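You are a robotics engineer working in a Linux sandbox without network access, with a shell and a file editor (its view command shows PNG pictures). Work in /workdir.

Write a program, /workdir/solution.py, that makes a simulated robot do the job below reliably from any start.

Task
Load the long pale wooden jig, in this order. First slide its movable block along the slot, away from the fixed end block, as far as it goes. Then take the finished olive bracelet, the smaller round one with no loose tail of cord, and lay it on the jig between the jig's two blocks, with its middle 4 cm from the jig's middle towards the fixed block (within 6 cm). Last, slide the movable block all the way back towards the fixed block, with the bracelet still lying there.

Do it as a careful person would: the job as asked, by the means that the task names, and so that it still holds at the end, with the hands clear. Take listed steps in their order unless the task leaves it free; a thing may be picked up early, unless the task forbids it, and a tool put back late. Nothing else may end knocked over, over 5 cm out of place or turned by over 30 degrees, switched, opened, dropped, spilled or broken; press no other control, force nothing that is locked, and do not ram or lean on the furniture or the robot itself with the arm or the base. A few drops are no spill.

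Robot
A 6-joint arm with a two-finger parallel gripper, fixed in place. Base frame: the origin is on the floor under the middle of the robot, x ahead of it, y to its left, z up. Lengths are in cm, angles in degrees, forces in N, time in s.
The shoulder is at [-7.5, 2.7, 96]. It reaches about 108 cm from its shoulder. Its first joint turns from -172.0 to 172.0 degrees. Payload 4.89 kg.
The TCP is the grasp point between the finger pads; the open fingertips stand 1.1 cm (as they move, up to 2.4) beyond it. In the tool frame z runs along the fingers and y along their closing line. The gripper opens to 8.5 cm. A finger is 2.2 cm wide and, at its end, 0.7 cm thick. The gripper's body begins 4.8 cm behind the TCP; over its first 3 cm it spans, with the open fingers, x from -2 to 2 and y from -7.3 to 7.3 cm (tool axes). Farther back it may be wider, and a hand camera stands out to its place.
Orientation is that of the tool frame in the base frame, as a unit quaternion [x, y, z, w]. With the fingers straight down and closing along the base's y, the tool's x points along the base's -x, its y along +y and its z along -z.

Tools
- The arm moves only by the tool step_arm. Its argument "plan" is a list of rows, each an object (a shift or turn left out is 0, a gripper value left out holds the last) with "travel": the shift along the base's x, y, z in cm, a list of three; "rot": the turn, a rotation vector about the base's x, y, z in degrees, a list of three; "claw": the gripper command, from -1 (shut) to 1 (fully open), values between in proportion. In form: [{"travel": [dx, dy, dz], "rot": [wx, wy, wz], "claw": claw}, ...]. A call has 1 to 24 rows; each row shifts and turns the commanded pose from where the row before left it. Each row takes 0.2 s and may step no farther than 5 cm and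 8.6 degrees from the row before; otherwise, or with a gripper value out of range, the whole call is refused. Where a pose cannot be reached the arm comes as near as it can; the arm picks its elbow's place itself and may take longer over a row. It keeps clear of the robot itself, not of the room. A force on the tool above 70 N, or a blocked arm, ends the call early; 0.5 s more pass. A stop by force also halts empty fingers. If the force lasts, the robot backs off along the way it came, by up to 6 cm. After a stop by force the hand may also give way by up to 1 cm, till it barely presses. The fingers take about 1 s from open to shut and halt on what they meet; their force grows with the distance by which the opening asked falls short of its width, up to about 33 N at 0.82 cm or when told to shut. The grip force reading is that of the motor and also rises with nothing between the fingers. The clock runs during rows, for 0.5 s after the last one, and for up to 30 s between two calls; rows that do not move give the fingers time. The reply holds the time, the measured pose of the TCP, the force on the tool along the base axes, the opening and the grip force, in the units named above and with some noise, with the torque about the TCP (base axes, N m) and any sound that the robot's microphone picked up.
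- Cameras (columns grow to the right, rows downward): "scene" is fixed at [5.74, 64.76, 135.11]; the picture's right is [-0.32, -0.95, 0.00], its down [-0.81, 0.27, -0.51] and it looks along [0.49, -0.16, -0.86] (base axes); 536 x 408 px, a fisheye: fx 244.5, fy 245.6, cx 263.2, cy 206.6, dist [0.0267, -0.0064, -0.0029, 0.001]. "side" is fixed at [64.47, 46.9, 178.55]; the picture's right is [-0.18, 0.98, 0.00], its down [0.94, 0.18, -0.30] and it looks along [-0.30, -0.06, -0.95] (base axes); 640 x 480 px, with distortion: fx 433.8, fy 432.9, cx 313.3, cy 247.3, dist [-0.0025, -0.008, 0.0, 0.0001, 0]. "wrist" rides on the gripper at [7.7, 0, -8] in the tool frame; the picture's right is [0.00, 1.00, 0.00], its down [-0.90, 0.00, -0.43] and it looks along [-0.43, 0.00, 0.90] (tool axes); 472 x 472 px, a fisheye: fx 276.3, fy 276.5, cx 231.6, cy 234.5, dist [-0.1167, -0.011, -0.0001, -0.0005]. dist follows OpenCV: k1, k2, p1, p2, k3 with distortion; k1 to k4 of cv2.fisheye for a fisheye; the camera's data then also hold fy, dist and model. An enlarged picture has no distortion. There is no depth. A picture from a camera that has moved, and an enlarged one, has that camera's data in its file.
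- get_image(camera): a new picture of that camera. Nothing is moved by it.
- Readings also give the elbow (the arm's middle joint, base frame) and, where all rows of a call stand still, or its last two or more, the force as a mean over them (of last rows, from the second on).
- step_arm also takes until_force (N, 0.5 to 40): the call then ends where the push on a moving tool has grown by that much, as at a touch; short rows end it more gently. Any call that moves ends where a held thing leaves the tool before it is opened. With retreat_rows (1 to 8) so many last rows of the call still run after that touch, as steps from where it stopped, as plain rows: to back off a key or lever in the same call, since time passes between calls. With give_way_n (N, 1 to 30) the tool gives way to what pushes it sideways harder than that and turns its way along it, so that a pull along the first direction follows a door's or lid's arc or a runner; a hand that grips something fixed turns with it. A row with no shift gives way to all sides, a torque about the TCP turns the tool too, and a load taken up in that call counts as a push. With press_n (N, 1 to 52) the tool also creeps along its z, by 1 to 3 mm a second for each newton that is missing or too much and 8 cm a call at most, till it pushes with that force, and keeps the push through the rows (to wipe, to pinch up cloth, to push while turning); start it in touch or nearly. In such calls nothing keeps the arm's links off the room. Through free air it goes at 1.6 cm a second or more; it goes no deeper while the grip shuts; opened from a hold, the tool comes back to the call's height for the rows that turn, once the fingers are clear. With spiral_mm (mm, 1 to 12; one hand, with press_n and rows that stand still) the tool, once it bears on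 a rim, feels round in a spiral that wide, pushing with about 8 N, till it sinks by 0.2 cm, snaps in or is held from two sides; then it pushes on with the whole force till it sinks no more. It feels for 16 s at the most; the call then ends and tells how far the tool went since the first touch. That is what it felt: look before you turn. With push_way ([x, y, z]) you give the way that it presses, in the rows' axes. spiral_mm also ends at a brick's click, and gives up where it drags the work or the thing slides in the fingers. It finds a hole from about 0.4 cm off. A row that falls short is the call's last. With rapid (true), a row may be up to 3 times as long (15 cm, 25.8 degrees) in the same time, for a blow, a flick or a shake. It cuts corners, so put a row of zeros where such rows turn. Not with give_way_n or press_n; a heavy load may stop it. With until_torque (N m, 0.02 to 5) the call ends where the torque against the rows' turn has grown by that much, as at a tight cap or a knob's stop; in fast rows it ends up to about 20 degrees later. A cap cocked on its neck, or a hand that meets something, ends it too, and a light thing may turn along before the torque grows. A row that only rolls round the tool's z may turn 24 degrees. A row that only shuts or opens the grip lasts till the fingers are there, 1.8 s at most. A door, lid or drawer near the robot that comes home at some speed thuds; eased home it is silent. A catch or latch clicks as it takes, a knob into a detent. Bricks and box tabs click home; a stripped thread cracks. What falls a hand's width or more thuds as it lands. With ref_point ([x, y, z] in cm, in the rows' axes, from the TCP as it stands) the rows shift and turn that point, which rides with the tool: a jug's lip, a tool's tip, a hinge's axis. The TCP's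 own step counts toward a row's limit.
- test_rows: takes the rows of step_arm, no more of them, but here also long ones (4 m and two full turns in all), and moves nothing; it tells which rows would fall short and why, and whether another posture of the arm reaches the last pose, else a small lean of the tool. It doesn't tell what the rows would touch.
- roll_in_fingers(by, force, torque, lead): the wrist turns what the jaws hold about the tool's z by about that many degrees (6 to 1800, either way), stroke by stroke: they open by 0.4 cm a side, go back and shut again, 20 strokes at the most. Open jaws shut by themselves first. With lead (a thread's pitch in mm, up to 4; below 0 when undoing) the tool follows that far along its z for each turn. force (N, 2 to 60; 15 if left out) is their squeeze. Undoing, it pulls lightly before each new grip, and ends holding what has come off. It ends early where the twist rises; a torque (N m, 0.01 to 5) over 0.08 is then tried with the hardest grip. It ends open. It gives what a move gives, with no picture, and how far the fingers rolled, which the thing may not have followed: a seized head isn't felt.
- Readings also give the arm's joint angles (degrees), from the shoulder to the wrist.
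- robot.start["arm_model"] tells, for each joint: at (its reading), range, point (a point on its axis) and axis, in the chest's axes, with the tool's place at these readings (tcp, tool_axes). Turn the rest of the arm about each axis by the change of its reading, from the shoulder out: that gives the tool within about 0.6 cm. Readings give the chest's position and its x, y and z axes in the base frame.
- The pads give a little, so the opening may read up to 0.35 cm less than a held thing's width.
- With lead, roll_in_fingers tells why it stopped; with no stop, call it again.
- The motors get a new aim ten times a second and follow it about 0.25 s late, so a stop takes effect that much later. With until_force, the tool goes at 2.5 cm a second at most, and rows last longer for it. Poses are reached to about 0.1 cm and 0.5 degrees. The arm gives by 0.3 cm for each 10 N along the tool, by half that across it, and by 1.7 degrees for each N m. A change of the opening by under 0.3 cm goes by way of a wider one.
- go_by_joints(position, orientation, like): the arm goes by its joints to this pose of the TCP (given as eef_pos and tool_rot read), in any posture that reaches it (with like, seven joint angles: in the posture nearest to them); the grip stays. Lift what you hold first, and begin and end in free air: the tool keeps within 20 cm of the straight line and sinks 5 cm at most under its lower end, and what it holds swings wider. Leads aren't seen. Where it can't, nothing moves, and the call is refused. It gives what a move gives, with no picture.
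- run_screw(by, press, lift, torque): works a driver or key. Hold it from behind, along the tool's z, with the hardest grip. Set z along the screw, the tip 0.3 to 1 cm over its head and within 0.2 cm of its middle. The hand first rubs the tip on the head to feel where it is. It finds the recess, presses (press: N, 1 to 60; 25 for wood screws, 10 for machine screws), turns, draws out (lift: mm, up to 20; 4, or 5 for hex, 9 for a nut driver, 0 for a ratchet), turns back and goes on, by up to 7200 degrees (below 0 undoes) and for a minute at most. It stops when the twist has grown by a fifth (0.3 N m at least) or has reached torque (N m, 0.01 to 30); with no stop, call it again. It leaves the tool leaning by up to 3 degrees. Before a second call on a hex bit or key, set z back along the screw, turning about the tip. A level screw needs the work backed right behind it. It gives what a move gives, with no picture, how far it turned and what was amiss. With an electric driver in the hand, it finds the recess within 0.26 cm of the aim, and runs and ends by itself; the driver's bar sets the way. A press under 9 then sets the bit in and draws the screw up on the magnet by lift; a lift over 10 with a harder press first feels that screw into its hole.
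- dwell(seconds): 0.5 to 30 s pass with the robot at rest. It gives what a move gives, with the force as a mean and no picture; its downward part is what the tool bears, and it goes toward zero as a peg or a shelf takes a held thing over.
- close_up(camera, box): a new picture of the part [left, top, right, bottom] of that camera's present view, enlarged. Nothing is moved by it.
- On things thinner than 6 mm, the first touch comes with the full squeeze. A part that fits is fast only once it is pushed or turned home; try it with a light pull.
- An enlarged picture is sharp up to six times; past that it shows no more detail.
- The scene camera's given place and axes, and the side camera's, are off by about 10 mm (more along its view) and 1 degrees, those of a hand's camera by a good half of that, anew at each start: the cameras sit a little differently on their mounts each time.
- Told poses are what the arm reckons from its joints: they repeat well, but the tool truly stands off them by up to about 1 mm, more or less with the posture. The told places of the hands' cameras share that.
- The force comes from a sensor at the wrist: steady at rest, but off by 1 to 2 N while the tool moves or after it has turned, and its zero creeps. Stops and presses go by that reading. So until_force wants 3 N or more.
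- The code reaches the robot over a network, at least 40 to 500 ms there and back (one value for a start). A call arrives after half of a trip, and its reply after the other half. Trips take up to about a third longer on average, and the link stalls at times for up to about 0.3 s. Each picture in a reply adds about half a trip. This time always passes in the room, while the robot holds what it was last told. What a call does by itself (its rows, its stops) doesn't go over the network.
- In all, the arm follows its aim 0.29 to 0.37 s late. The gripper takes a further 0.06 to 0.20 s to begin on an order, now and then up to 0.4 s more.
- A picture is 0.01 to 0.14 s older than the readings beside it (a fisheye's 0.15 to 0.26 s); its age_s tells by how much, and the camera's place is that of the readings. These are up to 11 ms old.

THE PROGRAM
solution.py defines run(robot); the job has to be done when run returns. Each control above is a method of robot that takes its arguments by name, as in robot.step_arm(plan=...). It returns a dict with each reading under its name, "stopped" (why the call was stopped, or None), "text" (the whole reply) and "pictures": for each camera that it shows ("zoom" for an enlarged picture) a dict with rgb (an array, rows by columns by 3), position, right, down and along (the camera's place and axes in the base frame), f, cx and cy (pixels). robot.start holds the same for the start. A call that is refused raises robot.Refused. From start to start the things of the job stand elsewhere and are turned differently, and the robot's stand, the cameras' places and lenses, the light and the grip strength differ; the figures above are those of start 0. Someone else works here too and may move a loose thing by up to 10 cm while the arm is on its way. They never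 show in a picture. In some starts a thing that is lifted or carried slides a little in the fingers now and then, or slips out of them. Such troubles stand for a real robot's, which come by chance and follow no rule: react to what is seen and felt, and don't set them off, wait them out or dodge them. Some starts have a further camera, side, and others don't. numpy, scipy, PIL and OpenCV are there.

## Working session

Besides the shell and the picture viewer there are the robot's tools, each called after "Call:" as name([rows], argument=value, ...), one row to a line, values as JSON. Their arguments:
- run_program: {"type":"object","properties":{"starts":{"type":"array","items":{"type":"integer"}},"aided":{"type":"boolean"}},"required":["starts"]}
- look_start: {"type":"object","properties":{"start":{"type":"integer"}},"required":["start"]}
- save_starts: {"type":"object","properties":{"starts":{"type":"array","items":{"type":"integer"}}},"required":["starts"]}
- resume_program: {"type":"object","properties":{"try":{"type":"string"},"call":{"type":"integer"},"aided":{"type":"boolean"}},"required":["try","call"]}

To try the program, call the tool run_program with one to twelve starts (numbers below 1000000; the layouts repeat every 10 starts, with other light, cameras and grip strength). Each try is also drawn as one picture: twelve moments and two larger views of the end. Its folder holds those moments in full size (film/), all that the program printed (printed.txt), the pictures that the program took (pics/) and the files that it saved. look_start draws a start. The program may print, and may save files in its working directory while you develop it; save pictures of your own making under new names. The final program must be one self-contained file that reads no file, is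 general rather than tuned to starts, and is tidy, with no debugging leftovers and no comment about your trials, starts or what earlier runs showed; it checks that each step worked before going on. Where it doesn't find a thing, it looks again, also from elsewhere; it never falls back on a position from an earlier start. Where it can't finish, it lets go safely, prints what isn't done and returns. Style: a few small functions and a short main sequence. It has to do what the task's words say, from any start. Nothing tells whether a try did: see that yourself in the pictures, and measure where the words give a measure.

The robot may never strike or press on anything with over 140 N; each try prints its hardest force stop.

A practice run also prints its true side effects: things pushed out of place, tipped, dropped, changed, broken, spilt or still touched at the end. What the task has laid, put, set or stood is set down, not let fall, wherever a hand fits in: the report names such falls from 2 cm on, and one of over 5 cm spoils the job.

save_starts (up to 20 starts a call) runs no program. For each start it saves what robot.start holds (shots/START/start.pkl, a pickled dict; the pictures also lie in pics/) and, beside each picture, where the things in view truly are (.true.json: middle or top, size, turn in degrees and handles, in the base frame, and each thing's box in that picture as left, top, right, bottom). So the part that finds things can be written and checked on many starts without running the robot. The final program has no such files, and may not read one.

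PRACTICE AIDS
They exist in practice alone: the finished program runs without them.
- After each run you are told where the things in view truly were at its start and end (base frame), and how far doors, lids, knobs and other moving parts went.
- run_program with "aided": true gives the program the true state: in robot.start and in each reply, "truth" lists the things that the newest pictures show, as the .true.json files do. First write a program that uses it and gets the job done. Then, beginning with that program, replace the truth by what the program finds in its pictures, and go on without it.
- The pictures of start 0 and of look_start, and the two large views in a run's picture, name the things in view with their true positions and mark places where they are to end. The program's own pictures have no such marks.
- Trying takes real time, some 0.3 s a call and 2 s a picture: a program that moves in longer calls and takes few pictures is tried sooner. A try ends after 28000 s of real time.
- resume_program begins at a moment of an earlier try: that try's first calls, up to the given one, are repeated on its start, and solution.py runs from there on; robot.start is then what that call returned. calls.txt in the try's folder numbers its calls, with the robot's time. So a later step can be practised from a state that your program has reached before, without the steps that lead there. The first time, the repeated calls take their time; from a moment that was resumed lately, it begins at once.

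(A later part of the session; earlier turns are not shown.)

View /workdir/my/side_a.png

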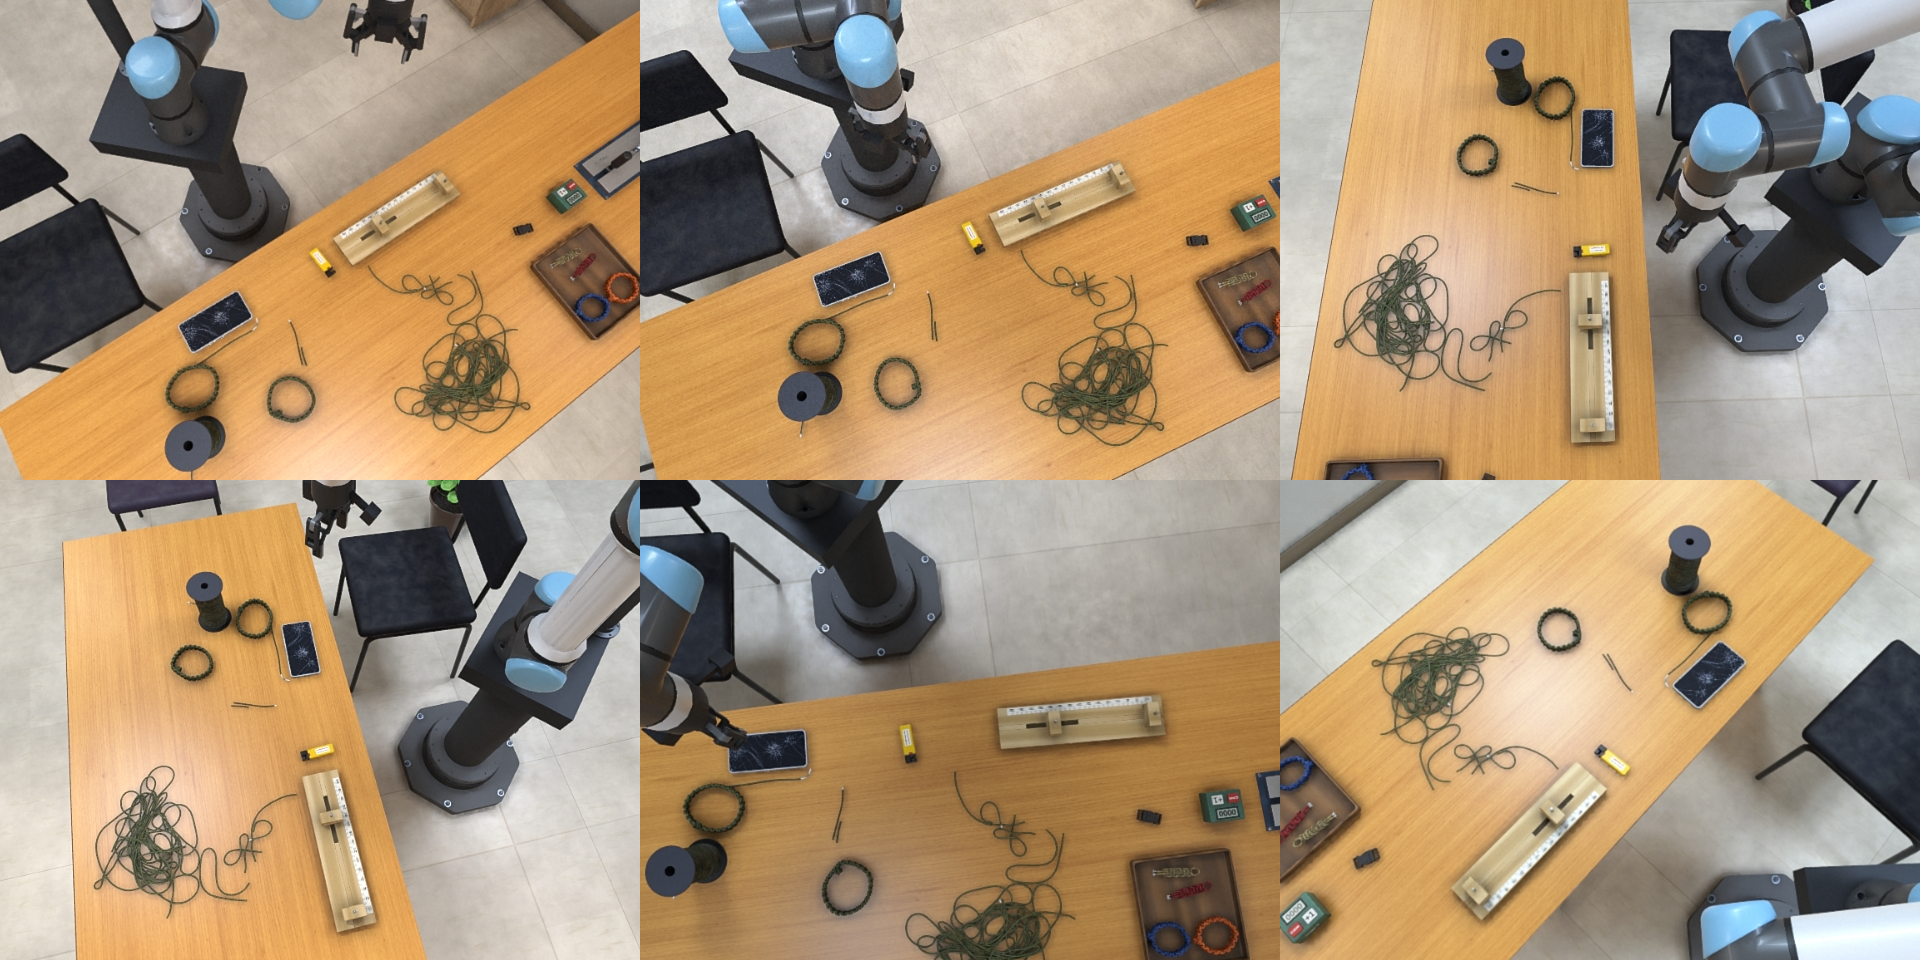

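View /workdir/my/scene.png

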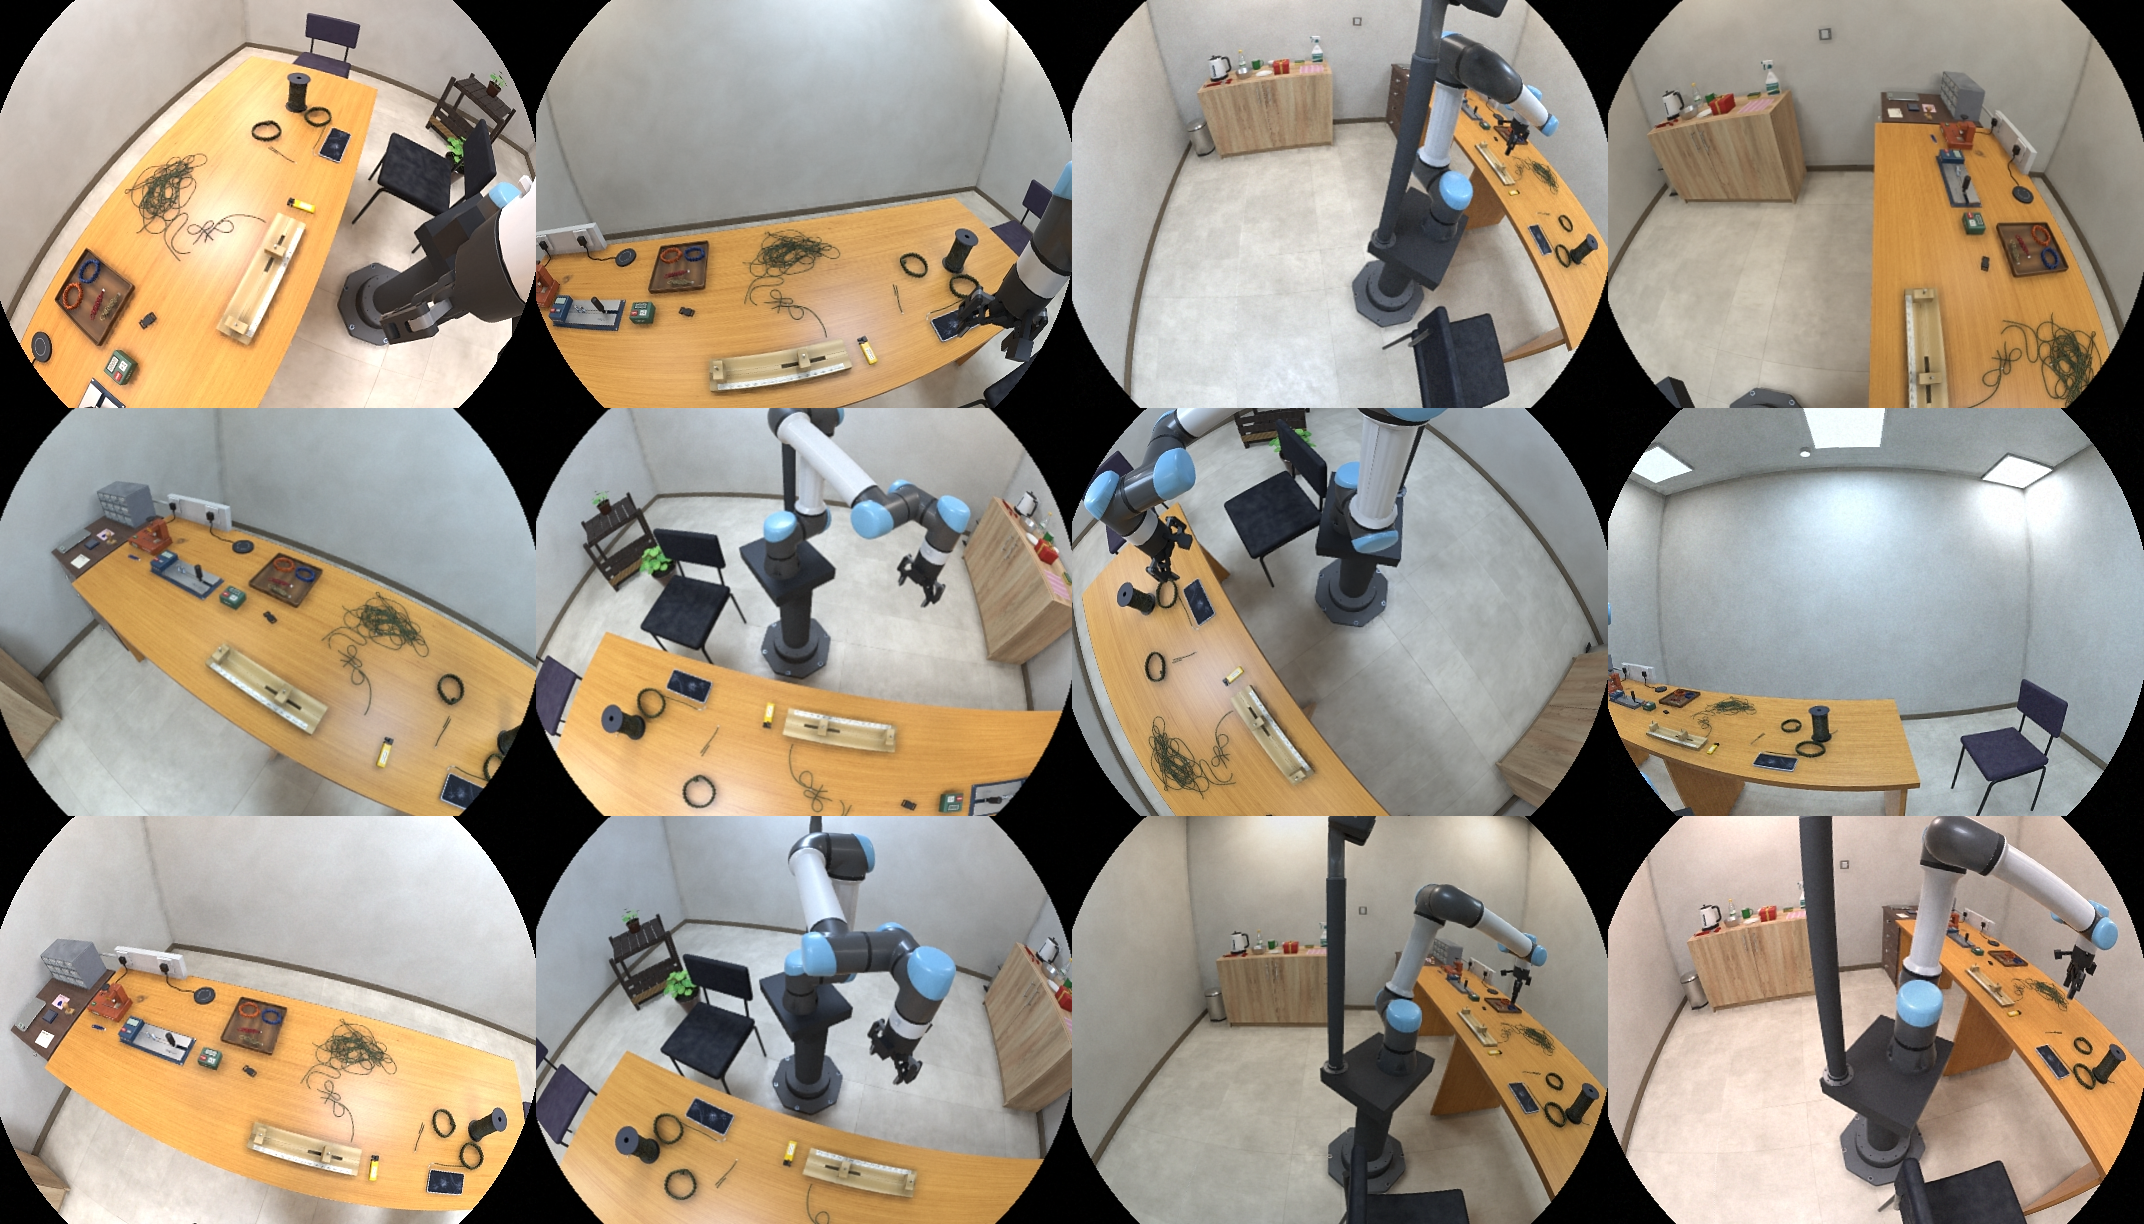

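View /workdir/my/wrist.png

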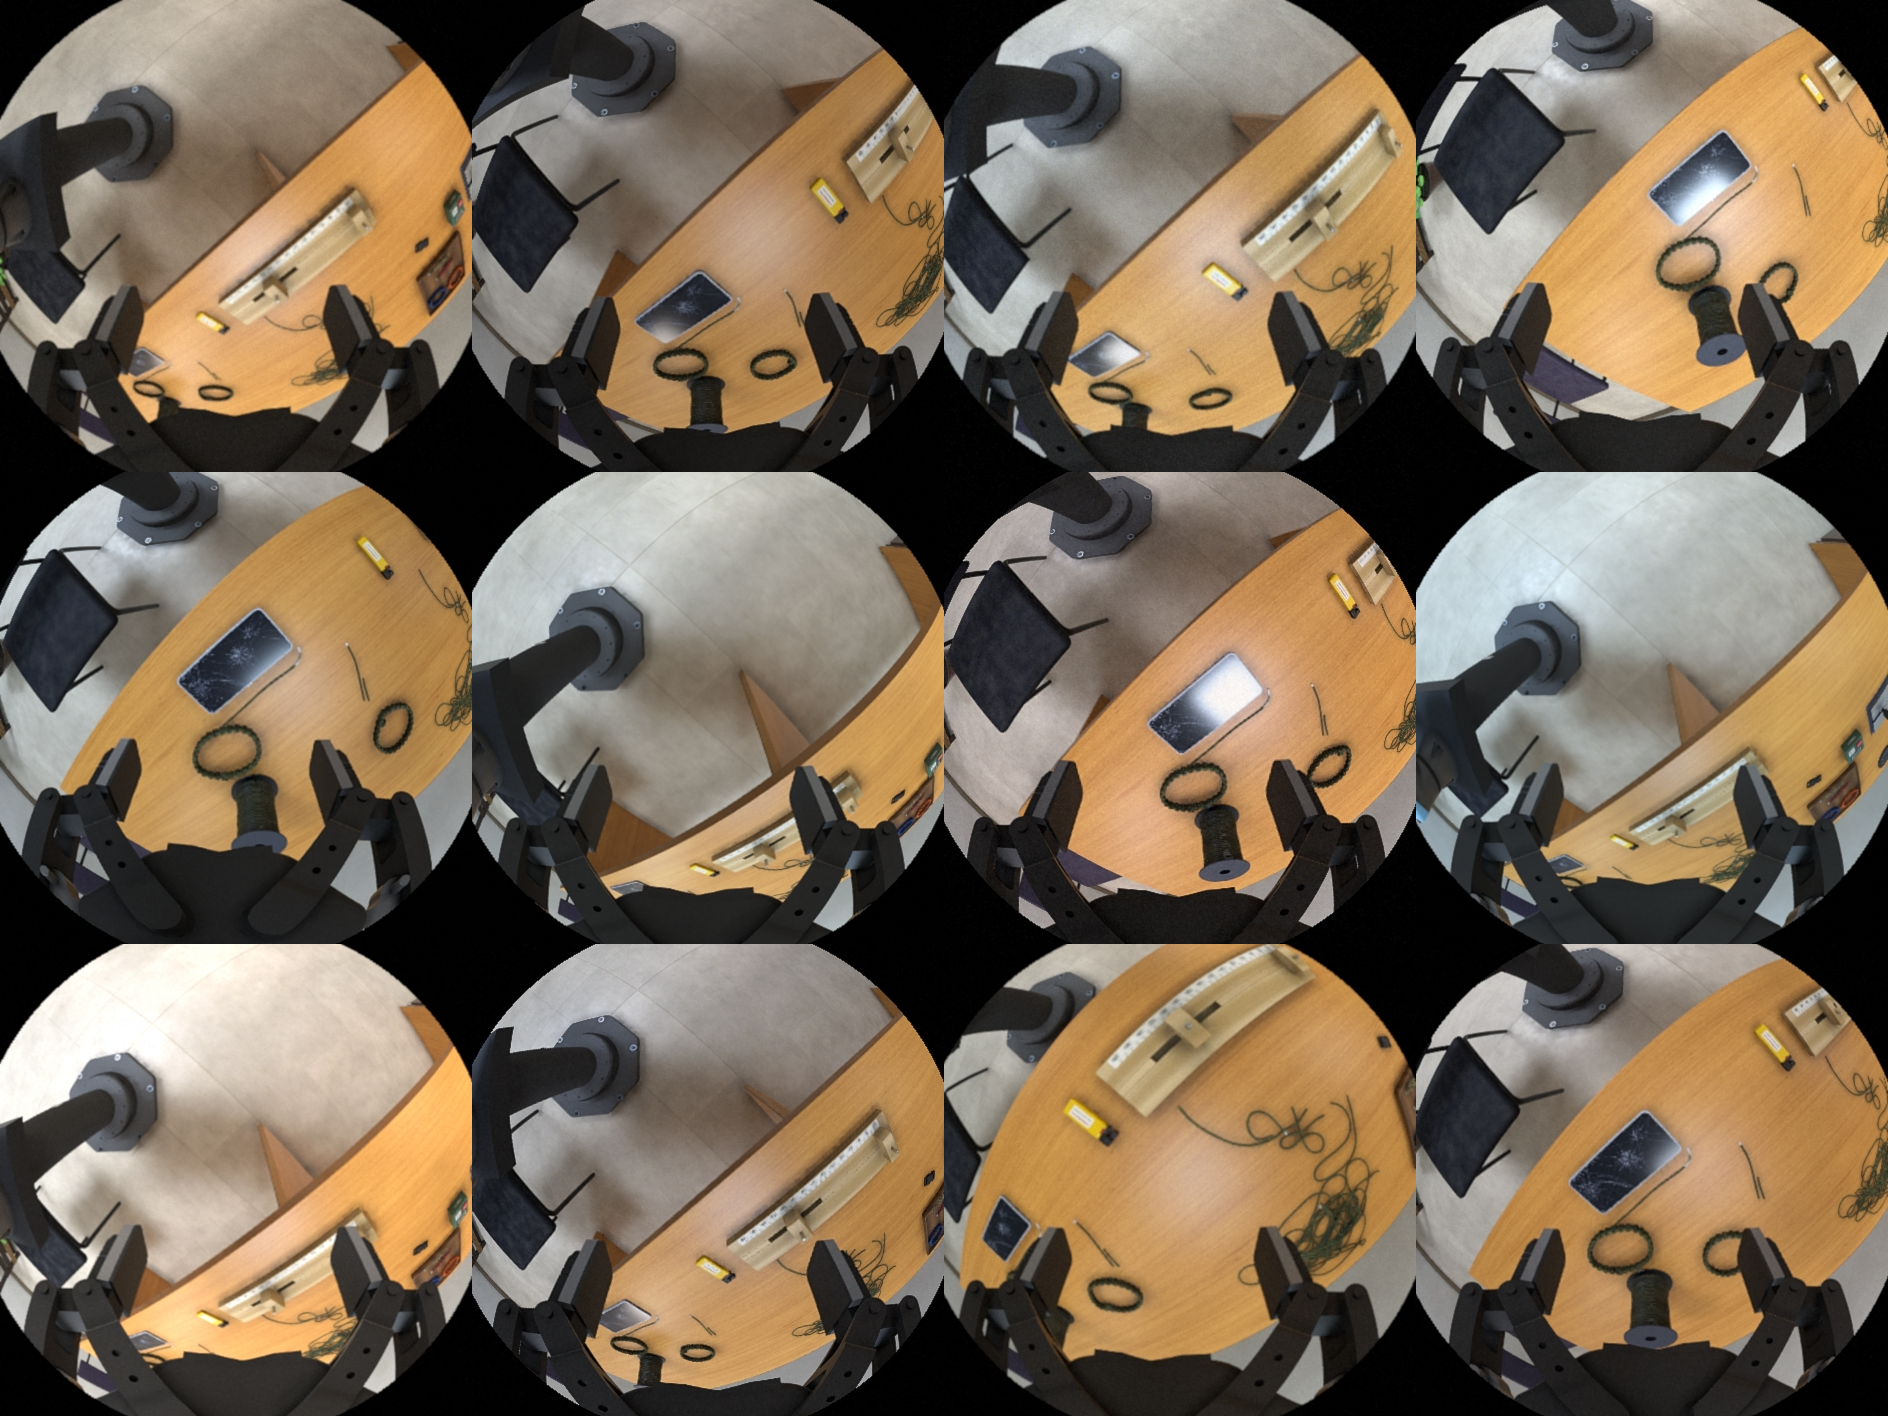

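```bash
cd /workdir; cat > solution.py <<'EOF'
import pickle, numpy as np
from scipy.spatial.transform import Rotation as Rot

def tool(yaw, pitch=0.0):
    return Rot.from_euler('z', yaw, degrees=True) * Rot.from_euler('y', 180 + pitch, degrees=True)

class A:
    def __init__(s, r):
        s.r = r; s.last = r.start; s.n = 0
    def go(s, p, R, claw=None, **kw):
        p0 = np.array(s.last['eef_pos']); R0 = Rot.from_quat(s.last['tool_rot'])
        d = np.array(p) - p0; w = (R * R0.inv()).as_rotvec(degrees=True)
        n = int(max(np.linalg.norm(d) / 4, np.linalg.norm(w) / 8)) + 1
        row = {'travel': list(d / n), 'rot': list(w / n)}
        if claw is not None: row['claw'] = claw
        rows = [row] * n
        for i in range(0, n, 24):
            s.last = s.r.step_arm(plan=rows[i:i + 24], **kw)
        print('go', np.round(p, 2), '->', s.last['text'].replace('\n', ' | '), list(s.last.keys()), list(s.last['pictures']))
    def shot(s, name, box=None):
        o = s.r.get_image(camera='wrist') if box is None else s.r.close_up(camera='wrist', box=box)
        pickle.dump(o, open(f'{name}.pkl', 'wb'))
        print(name, o['text'], {c: {k: v for k, v in p.items() if k != 'rgb'} for c, p in o['pictures'].items()})

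def run(robot):
    a = A(robot)
    T = {t['name']: t for t in robot.start['truth']['things']} if isinstance(robot.start['truth'], dict) else {t['name']: t for t in robot.start['truth']}
    j = np.array(T['bracelet jig']['centre']); b = np.array(T['finished olive bracelet']['centre']); sl = np.array(T['jig slider']['centre'])
    a.go([40, 50, 118], tool(45, 25)); a.shot('survey')
    a.go([j[0] + 3, j[1] + 3, 98], tool(45, 25)); a.shot('jig1'); a.shot('jig1z', [60, 100, 412, 360])
    a.go([sl[0], sl[1], 88], tool(45, 0)); a.shot('jig2'); a.shot('jig2z', [150, 120, 320, 290])
    a.go([sl[0], sl[1], 88], tool(-45, 0)); a.shot('jig3'); a.shot('jig3z', [150, 120, 320, 290])
    a.go([j[0], j[1], 88], tool(135, 0)); a.shot('jig4'); a.shot('jig4z', [130, 200, 340, 410])
    a.go([j[0], j[1], 100], tool(45, 0))
    a.go([b[0] + 3, b[1] + 3, 98], tool(45, 25)); a.shot('br1'); a.shot('br1z', [150, 150, 320, 320])
    a.go([b[0], b[1], 88], tool(45, 0)); a.shot('br2'); a.shot('br2z', [140, 120, 330, 310])
EOF
```

```text
(no output)
```

Call:
run_program(starts=[0], aided=true)

```text
start 0: the program ran to its end; ended at 26 s after 21 calls; force stops 0; side effects: none; picture: runs/002_start0/film.png
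truly, at the start (base frame, cm): jig slider middle [24.7, 55.9, 78.3], slid to 4.0 (shut 0.0, open 8.0); finished olive bracelet middle [68.7, 42.4, 75.9], turned 52.0 degrees; bracelet jig middle [20.5, 60.1, 78.4], turned -45.0 degrees
truly, at the end (base frame, cm): jig slider middle [24.7, 55.9, 78.3], slid to 4.0 (shut 0.0, open 8.0); finished olive bracelet middle [68.7, 42.4, 75.9], turned 52.0 degrees; bracelet jig middle [20.5, 60.1, 78.4], turned -45.0 degrees; cord offcut middle [58.8, 43.6, 75.2]; cord offcut middle [55.9, 41.3, 75.2]; olive spool middle [79.9, 25.7, 81.8], turned -45.0 degrees; bracelet tail middle [59.3, 26.0, 75.2]; phone side key middle [58.1, 24.0, 75.4], slid to -0.0 (shut 0.0, open 0.2); olive bracelet with the bare white core middle [70.5, 20.6, 76.0], turned -45.0 degrees; loose spool end middle [85.7, 24.4, 75.5]; cracked phone middle [54.9, 21.6, 75.4], turned -47.0 degrees; lighter button middle [37.8, 46.8, 75.5], slid to -0.0 (shut 0.0, open 0.4); length of olive paracord middle [63.6, 74.0, 75.4]; yellow lighter middle [35.9, 43.7, 75.6], turned -132.0 degrees; length of olive paracord middle [63.0, 77.0, 75.5]; length of olive paracord middle [58.2, 77.5, 75.5]
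truly, parts that move: jig slider slides from 0 (shut) to 80 (open) mm: 40 at the start, 40 to 40 on the way, 40 at the end; lighter button slides from 0 (shut) to 4 (open) mm: -0 at the start, -0 to -0 on the way, -0 at the end; phone side key slides from 0 (shut) to 2 (open) mm: -0 at the start, -0 to -0 on the way, -0 at the end
at the shoulder); short by 3.8 cm and 2.0 degrees) | joints allow a turn about the tool's z of: [190.0, -160.0] | chest position: [0.01, -0.0, 96.01] | chest axes: [[1.0, -0.0001, 0.0], [0.0001, 1.0, 0.0], [0.0, 0.0, 1.0]] ['stopped', 'text', 'time', 'eef_pos', 'tool_rot', 'contact_force', 'moment', 'grip_width', 'grasp_force', 'joint angles', 'elbow', 'out of reach, approached as far as the arm can', "joints allow a turn about the tool's z of", 'chest position', 'chest axes', 'truth', 'pictures'] []
br1 taken {'wrist': {'position': array([ 65.36,  43.56, 108.36]), 'right': array([-0.7084,  0.7058, -0.0034]), 'down': array([0.7052, 0.708 , 0.0395]), 'along': array([ 0.0302,  0.0255, -0.9992]), 'f': 276.3, 'cx': 231.6, 'cy': 234.5, 'fy': 276.5, 'dist': array([-1.167e-01, -1.100e-02, -1.000e-04, -5.000e-04]), 'model': 'fisheye', 'age_s': 0.234}}
br1z 2.52 times; it has an f, cx and cy of its own {'zoom': {'position': array([ 65.36,  43.56, 108.36]), 'right': array([-0.7085,  0.7057, -0.0035]), 'down': array([0.7051, 0.708 , 0.0393]), 'along': array([ 0.0301,  0.0253, -0.9992]), 'f': 696.5, 'cx': 225.5, 'cy': 234.3, 'age_s': 0.241}}
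go [68.7 42.4 88. ] -> time: 25.4 | eef_pos: [68.63, 42.35, 88.09] | tool_rot: [-0.382, 0.924, 0.002, -0.002] | contact_force: [-0.3, 2.1, 0.0] | moment: [-0.28, -0.04, 0.02] | grip_width: 8.51 | grasp_force: 0.0 | joint angles: [23.8, 41.9, 0.0, 71.1, 112.8, 89.8, -21.1] | elbow: [31.69, 12.11, 127.6] | joints allow a turn about the tool's z of: [190.0, -150.0] | chest position: [0.0, -0.01, 96.01] | chest axes: [[1.0, 0.0, 0.0001], [0.0, 1.0, 0.0001], [-0.0001, -0.0001, 1.0]] ['stopped', 'text', 'time', 'eef_pos', 'tool_rot', 'contact_force', 'moment', 'grip_width', 'grasp_force', 'joint angles', 'elbow', "joints allow a turn about the tool's z of", 'chest position', 'chest axes', 'truth', 'pictures'] []
br2 taken {'wrist': {'position': array([63.14, 36.85, 95.96]), 'right': array([-0.706 ,  0.7082,  0.0049]), 'down': array([0.6413, 0.6364, 0.4286]), 'along': array([ 0.3004,  0.3057, -0.9035]), 'f': 276.3, 'cx': 231.6, 'cy': 234.5, 'fy': 276.5, 'dist': array([-1.167e-01, -1.100e-02, -1.000e-04, -5.000e-04]), 'model': 'fisheye', 'age_s': 0.238}}
br2z 2.14 times; it has an f, cx and cy of its own {'zoom': {'position': array([63.14, 36.85, 95.94]), 'right': array([-0.7059,  0.7083,  0.0042]), 'down': array([0.641 , 0.6364, 0.4292]), 'along': array([ 0.3014,  0.3056, -0.9032]), 'f': 590.5, 'cx': 226.1, 'cy': 289.6, 'age_s': 0.245}}
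```

```bash
cd /workdir; ls runs/002_start0 runs/002_start0/*/; cut -c1-700 runs/002_start0/printed.txt | grep '^go'; cat runs/002_start0/calls.txt | cut -c1-150 | head -8; python3 -c "
import pickle,numpy as np,cv2
from PIL import Image
def L(n):
    o=pickle.load(open(f'runs/002_start0/{n}.pkl','rb')); im=list(o['pictures'].values())[0]['rgb']; print(n,im.shape,list(o)); c=np.zeros((480,480,3),np.uint8); im=im[:480,:480]; c[:im.shape[0],:im.shape[1]]=im; return c
ns='survey jig1 jig1z jig2z jig3 jig3z jig4 jig4z br1 br1z br2 br2z'.split()
ims=[L(n) for n in ns]
Image.fromarray(np.vstack([np.hstack(ims[k:k+4]) for k in (0,4,8)])).save('my/m.png')
"
```

```text
runs/002_start0:
br1.pkl
br1z.pkl
br2.pkl
br2z.pkl
calls.txt
film
film.png
jig1.pkl
jig1z.pkl
jig2.pkl
jig2z.pkl
jig3.pkl
jig3z.pkl
jig4.pkl
jig4z.pkl
pics
printed.txt
solution.py
survey.pkl

runs/002_start0/film/:
00_0s.png
01_0s.png
02_7s.png
03_7s.png
04_12s.png
05_12s.png
06_20s.png
07_20s.png
08_25s.png
09_25s.png
10_26s.png
11_26s.png

runs/002_start0/pics/:
000_scene.json
000_scene.png
000_side.json
000_side.png
000_wrist.json
000_wrist.png
002_wrist.json
002_wrist.png
005_wrist.json
005_wrist.png
006_zoom.json
006_zoom.png
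008_wrist.json
008_wrist.png
009_zoom.json
009_zoom.png
012_wrist.json
012_wrist.png
013_zoom.json
013_zoom.png
015_wrist.json
015_wrist.png
016_zoom.json
016_zoom.png
020_wrist.json
020_wrist.png
021_zoom.json
021_zoom.png
024_wrist.json
024_wrist.png
025_zoom.json
025_zoom.png
go [ 40  50 118] -> time: 3.5 | eef_pos: [39.95, 50.08, 118.05] | tool_rot: [-0.372, 0.903, -0.083, -0.2] | contact_force: [1.2, 2.0, -1.8] | moment: [-0.32, 0.25, 0.05] | grip_width: 8.51 | grasp_force: 0.1 | joint angles: [43.3, 32.8, 0.0, 38.5, 46.4, 90.6, -1.4] | elbow: [22.32, 16.29, 131.71] | joints allow a turn about the tool's z of: [170.0, -170.0] | chest position: [0.01, -0.0, 96.01] | chest axes: [[1.0, 0.0, 0.0], [0.0, 1.0, 0.0], [0.0, 0.0, 1.0]] ['stopped', 'text', 'time', 'eef_pos', 'tool_rot', 'contact_force', 'moment', 'grip_width', 'grasp_force', 'joint angles', 'elbow', "joints allow a turn about the tool's z of", 'chest position', 'chest axes', 'truth', 'pictures'] []
go [23.5 63.1 98. ] -> time: 6.8 | eef_pos: [23.57, 63.02, 98.0] | tool_rot: [-0.377, 0.901, -0.083, -0.199] | contact_force: [1.3, 2.3, -1.2] | moment: [-0.33, 0.25, 0.07] | grip_width: 8.51 | grasp_force: 0.1 | joint angles: [60.2, 36.7, 0.0, 62.1, 74.7, 83.7, 13.5] | elbow: [18.01, 22.4, 130.1] | joints allow a turn about the tool's z of: [160.0, -180.0] | chest position: [0.01, -0.0, 96.01] | chest axes: [[1.0, 0.0, 0.0], [0.0, 1.0, 0.0], [0.0, 0.0, 1.0]] ['stopped', 'text', 'time', 'eef_pos', 'tool_rot', 'contact_force', 'moment', 'grip_width', 'grasp_force', 'joint angles', 'elbow', "joints allow a turn about the tool's z of", 'chest position', 'chest axes', 'truth', 'pictures'] []
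go [24.7 55.9 88. ] -> time: 8.5 | eef_pos: [24.67, 55.92, 87.93] | tool_rot: [-0.382, 0.924, 0.001, -0.002] | contact_force: [-1.1, 2.8, -1.0] | moment: [-0.38, -0.12, 0.02] | grip_width: 8.51 | grasp_force: 0.2 | joint angles: [58.3, 22.0, 0.0, 104.4, 126.2, 89.8, 13.4] | elbow: [13.8, 13.87, 135.4] | joints allow a turn about the tool's z of: [160.0, -180.0] | chest position: [0.0, -0.01, 96.01] | chest axes: [[1.0, 0.0, 0.0], [0.0, 1.0, 0.0001], [0.0, -0.0001, 1.0]] ['stopped', 'text', 'time', 'eef_pos', 'tool_rot', 'contact_force', 'moment', 'grip_width', 'grasp_force', 'joint angles', 'elbow', "joints allow a turn about the tool's z of", 'chest position', 'chest axes', 'truth', 'pictur
go [24.7 55.9 88. ] -> time: 11.9 | eef_pos: [24.66, 55.93, 88.07] | tool_rot: [0.383, 0.924, 0.0, -0.001] | contact_force: [0.3, -3.1, 1.3] | moment: [0.39, 0.01, -0.02] | grip_width: 8.51 | grasp_force: 0.0 | joint angles: [58.4, 21.8, 0.0, 104.4, 126.2, 89.9, 103.3] | elbow: [13.7, 13.79, 135.39] | joints allow a turn about the tool's z of: [70.0, -270.0] | chest position: [0.01, -0.0, 96.01] | chest axes: [[1.0, 0.0, 0.0], [0.0, 1.0, 0.0], [0.0, 0.0, 1.0]] ['stopped', 'text', 'time', 'eef_pos', 'tool_rot', 'contact_force', 'moment', 'grip_width', 'grasp_force', 'joint angles', 'elbow', "joints allow a turn about the tool's z of", 'chest position', 'chest axes', 'truth', 'pictures'] []
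go [20.5 60.1 88. ] -> time: 14.8 | eef_pos: [23.16, 57.47, 88.07] | tool_rot: [0.843, 0.538, 0.0, 0.0] | contact_force: [1.3, -6.4, 2.4] | moment: [0.85, 0.11, -0.02] | grip_width: 8.51 | grasp_force: 0.1 | joint angles: [60.5, 23.0, 0.0, 102.6, 125.6, 90.0, 175.4] | elbow: [13.61, 14.8, 135.09] | out of reach, approached as far as the arm can: row 10 (row 10: joint 6 at its end (1 is at the shoulder); short by 0.4 cm and 8.0 degrees) | joints allow a turn about the tool's z of: [0.0, -350.0] | chest position: [0.01, -0.0, 96.01] | chest axes: [[1.0, 0.0, 0.0], [0.0, 1.0, 0.0], [0.0, 0.0, 1.0]] ['stopped', 'text', 'time', 'eef_pos', 'tool_rot', 'contact_force', 'moment', 'grip_width', 'gras
go [ 20.5  60.1 100. ] -> time: 19.8 | eef_pos: [20.51, 60.1, 100.14] | tool_rot: [-0.383, 0.924, -0.001, 0.003] | contact_force: [-0.9, 2.7, -0.7] | moment: [-0.36, -0.11, -0.01] | grip_width: 8.51 | grasp_force: 0.0 | joint angles: [64.0, 17.9, 0.0, 90.2, 108.3, 90.3, 19.0] | elbow: [11.12, 12.01, 136.5] | joints allow a turn about the tool's z of: [150.0, -190.0] | chest position: [0.01, -0.0, 96.01] | chest axes: [[1.0, 0.0, 0.0], [0.0, 1.0, 0.0], [0.0, 0.0, 1.0]] ['stopped', 'text', 'time', 'eef_pos', 'tool_rot', 'contact_force', 'moment', 'grip_width', 'grasp_force', 'joint angles', 'elbow', "joints allow a turn about the tool's z of", 'chest position', 'chest axes', 'truth', 'pictures
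go [71.7 45.4 98. ] -> time: 23.6 | eef_pos: [68.18, 46.35, 98.04] | tool_rot: [-0.375, 0.905, -0.079, -0.185] | contact_force: [1.2, 2.5, -1.5] | moment: [-0.36, 0.23, 0.07] | grip_width: 8.51 | grasp_force: 0.1 | joint angles: [28.8, 68.2, 0.0, 3.5, 49.4, 96.6, -15.0] | elbow: [40.19, 19.61, 111.81] | out of reach, approached as far as the arm can: row 14 (row 14: joint 3 at its end (1 is at the shoulder); short by 3.8 cm and 2.0 degrees) | joints allow a turn about the tool's z of: [190.0, -160.0] | chest position: [0.01, -0.0, 96.01] | chest axes: [[1.0, -0.0001, 0.0], [0.0001, 1.0, 0.0], [0.0, 0.0, 1.0]] ['stopped', 'text', 'time', 'eef_pos', 'tool_rot', 'contact_force', 'moment', 'grip
go [68.7 42.4 88. ] -> time: 25.4 | eef_pos: [68.63, 42.35, 88.09] | tool_rot: [-0.382, 0.924, 0.002, -0.002] | contact_force: [-0.3, 2.1, 0.0] | moment: [-0.28, -0.04, 0.02] | grip_width: 8.51 | grasp_force: 0.0 | joint angles: [23.8, 41.9, 0.0, 71.1, 112.8, 89.8, -21.1] | elbow: [31.69, 12.11, 127.6] | joints allow a turn about the tool's z of: [190.0, -150.0] | chest position: [0.0, -0.01, 96.01] | chest axes: [[1.0, 0.0, 0.0001], [0.0, 1.0, 0.0001], [-0.0001, -0.0001, 1.0]] ['stopped', 'text', 'time', 'eef_pos', 'tool_rot', 'contact_force', 'moment', 'grip_width', 'grasp_force', 'joint angles', 'elbow', "joints allow a turn about the tool's z of", 'chest position', 'chest axes', 'truth',
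1 3.5 s step_arm
2 3.6 s get_image
3 6.8 s step_arm
4 6.9 s get_image
5 7.0 s close_up
6 8.5 s step_arm
7 8.6 s get_image
8 8.8 s close_up
survey (472, 472, 3) ['stopped', 'text', 'taken', 'truth', 'pictures']
jig1 (472, 472, 3) ['stopped', 'text', 'taken', 'truth', 'pictures']
jig1z (472, 472, 3) ['stopped', 'text', '0.87 times; it has an f, cx and cy of its own', 'truth', 'pictures']
jig2z (472, 472, 3) ['stopped', 'text', '2.42 times; it has an f, cx and cy of its own', 'truth', 'pictures']
jig3 (472, 472, 3) ['stopped', 'text', 'taken', 'truth', 'pictures']
jig3z (472, 472, 3) ['stopped', 'text', '2.42 times; it has an f, cx and cy of its own', 'truth', 'pictures']
jig4 (472, 472, 3) ['stopped', 'text', 'taken', 'truth', 'pictures']
jig4z (472, 472, 3) ['stopped', 'text', '1.60 times; it has an f, cx and cy of its own', 'truth', 'pictures']
br1 (472, 472, 3) ['stopped', 'text', 'taken', 'truth', 'pictures']
br1z (472, 472, 3) ['stopped', 'text', '2.52 times; it has an f, cx and cy of its own', 'truth', 'pictures']
br2 (472, 472, 3) ['stopped', 'text', 'taken', 'truth', 'pictures']
br2z (472, 472, 3) ['stopped', 'text', '2.14 times; it has an f, cx and cy of its own', 'truth', 'pictures']
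```

View /workdir/my/m.png

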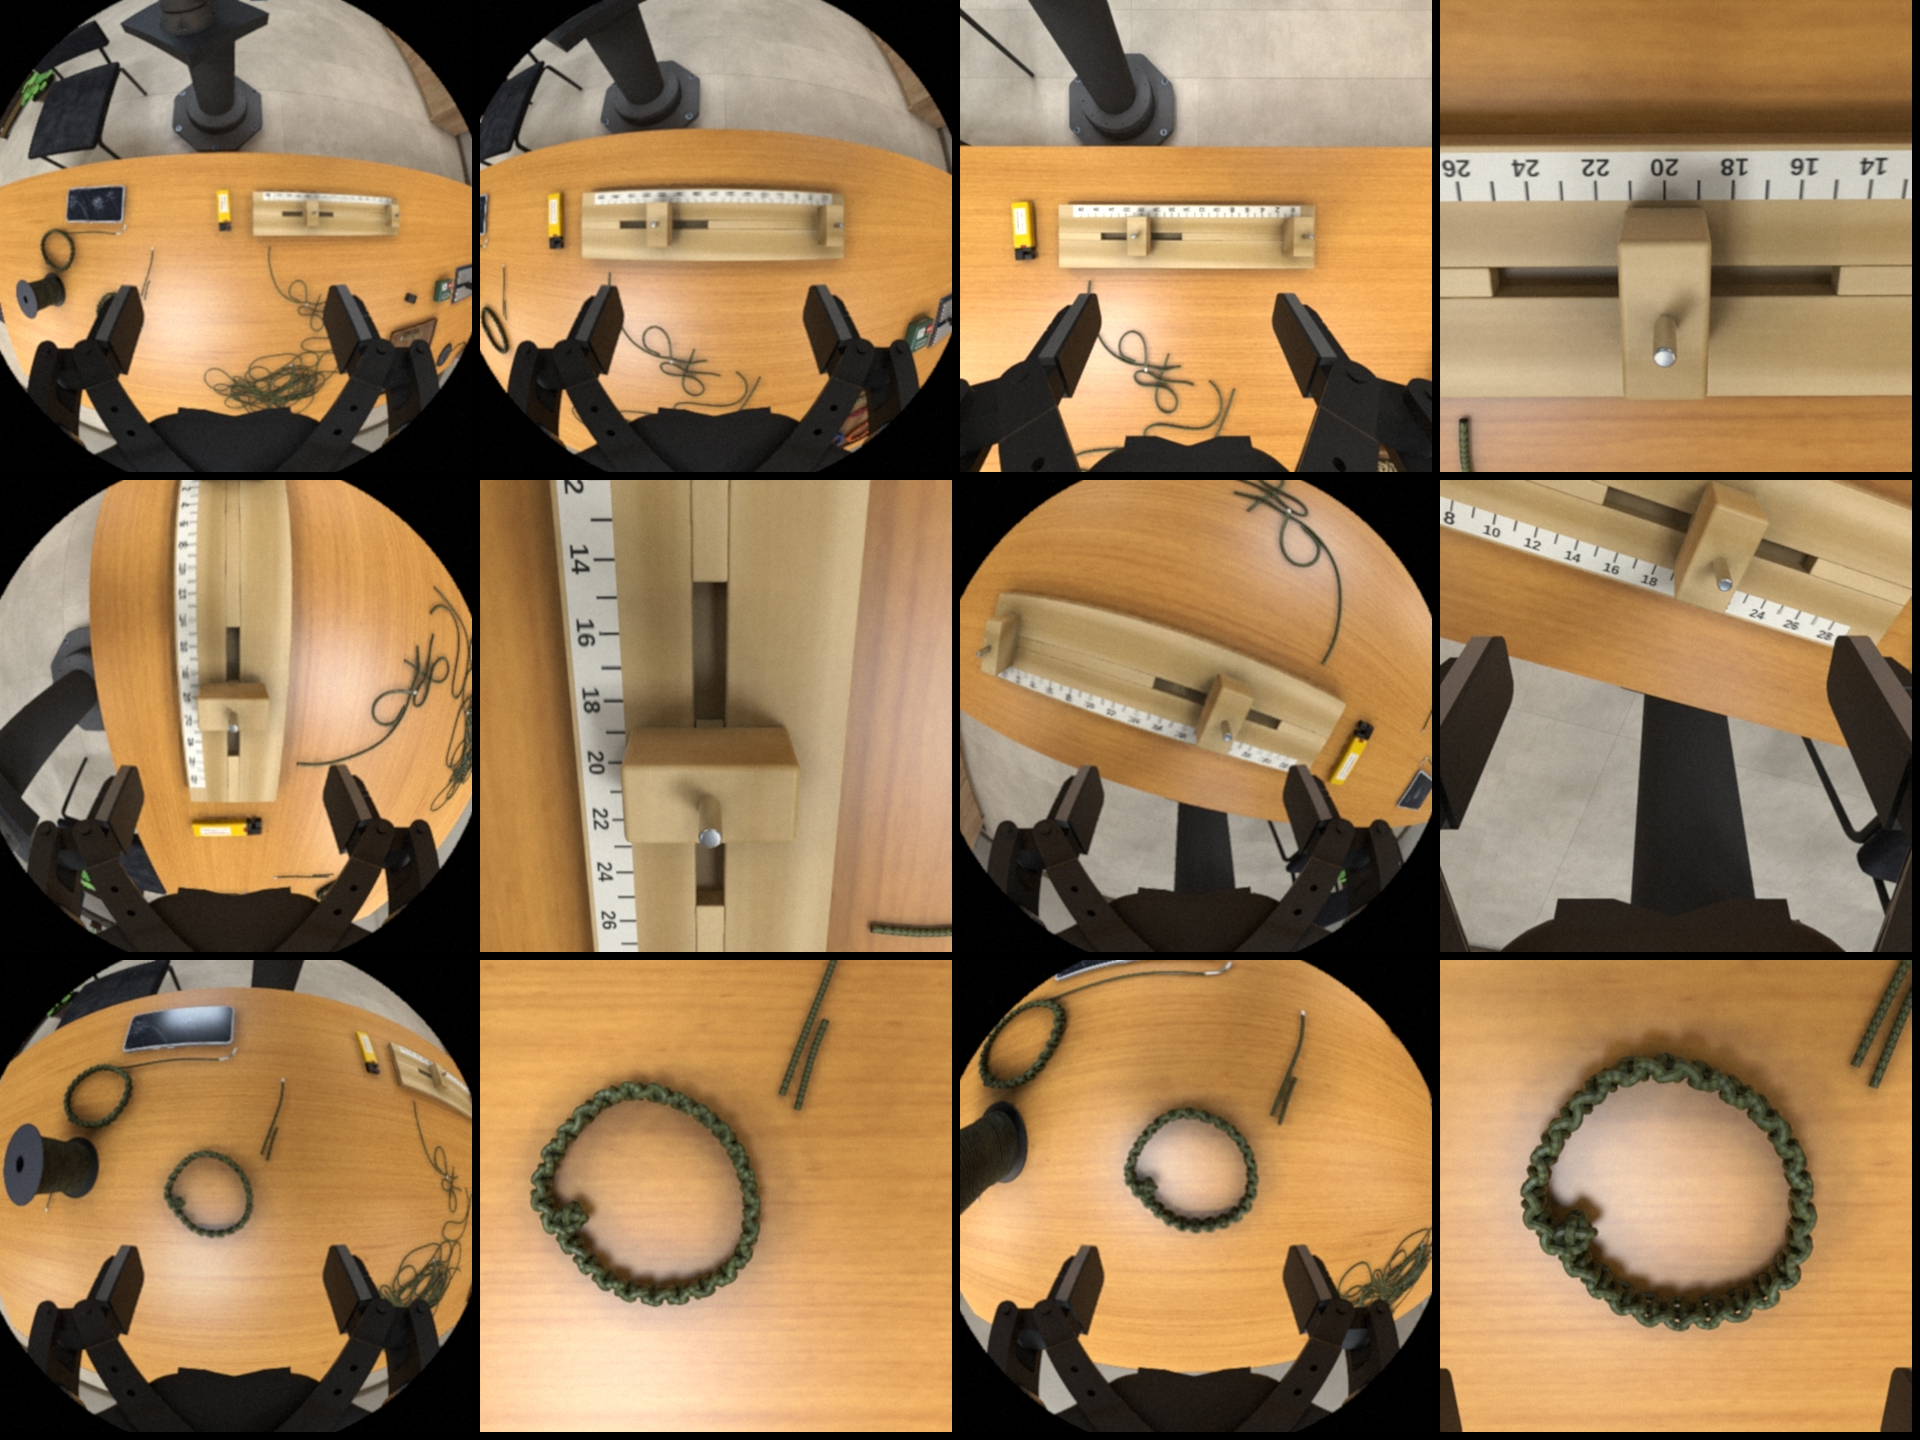

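```bash
cd /workdir; cat > my/lib.py <<'EOF'
import numpy as np, cv2, pickle, json
from PIL import Image
def project(pic, pts):
    d = np.asarray(pts, float) - pic['position']
    x, y, z = d @ pic['right'], d @ pic['down'], d @ pic['along']
    if pic.get('model') == 'fisheye':
        r = np.hypot(x, y) + 1e-9; t = np.arctan2(r, z); k = pic['dist']
        s = t * (1 + k[0]*t**2 + k[1]*t**4 + k[2]*t**6 + k[3]*t**8) / r
        ok = t < 1.2
    else:
        z = np.maximum(z, 1e-3); s = 1 / z; r2 = (x*x + y*y) / z**2; ok = r2 < 1.5
        if 'dist' in pic:
            k = pic['dist']; s = s * (1 + k[0]*r2 + k[1]*r2**2)
    return np.where(ok, pic['cx'] + pic['f']*x*s, -9), np.where(ok, pic['cy'] + pic.get('fy', pic['f'])*y*s, -9)
def ortho(pic, c, yaw, hw, hh, z, res):
    a = np.radians(yaw); u = np.array([np.cos(a), np.sin(a), 0]); v = np.array([-np.sin(a), np.cos(a), 0])
    U, V = np.meshgrid(np.arange(-hw, hw+1e-6, res), np.arange(hh, -hh-1e-6, -res))
    P = np.array([c[0], c[1], z]) + U[..., None]*u + V[..., None]*v
    x, y = project(pic, P)
    return cv2.remap(pic['rgb'], x.astype('f4'), y.astype('f4'), cv2.INTER_CUBIC)
def pk(path):
    return list(pickle.load(open(path, 'rb'))['pictures'].values())[0]
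def png(path):
    p = {k: (np.array(v) if isinstance(v, list) else v) for k, v in json.load(open(path[:-4] + '.json')).items()}
    p['rgb'] = np.array(Image.open(path).convert('RGB')); return p
def grid(im, hw, hh, res):
    im = im.copy()
    for k in range(-int(hw), int(hw)+1):
        for l in range(-int(hh), int(hh)+1):
            cv2.circle(im, (round((k+hw)/res), round((hh-l)/res)), 2 if k%5==0 and l%5==0 else 0, (255,0,0) if k%5==0 and l%5==0 else (0,0,255), -1)
    return im
EOF
cd my; python3 -c "
from lib import *
ims=[grid(ortho(pk(f'../runs/002_start0/{n}.pkl'),[20.5,60.1],-45,20,6,76.8,0.025),20,6,.025) for n in ['jig1','jig2','jig3']]
Image.fromarray(np.vstack(ims)).save('m.png')
ims=[grid(ortho(pk(f'../runs/002_start0/{n}.pkl'),[68.7,42.4],52,7,7,76,0.025),7,7,.025) for n in ['br1z','br2z']]
Image.fromarray(np.hstack(ims)).save('m2.png')
"
```

```text
(no output)
```

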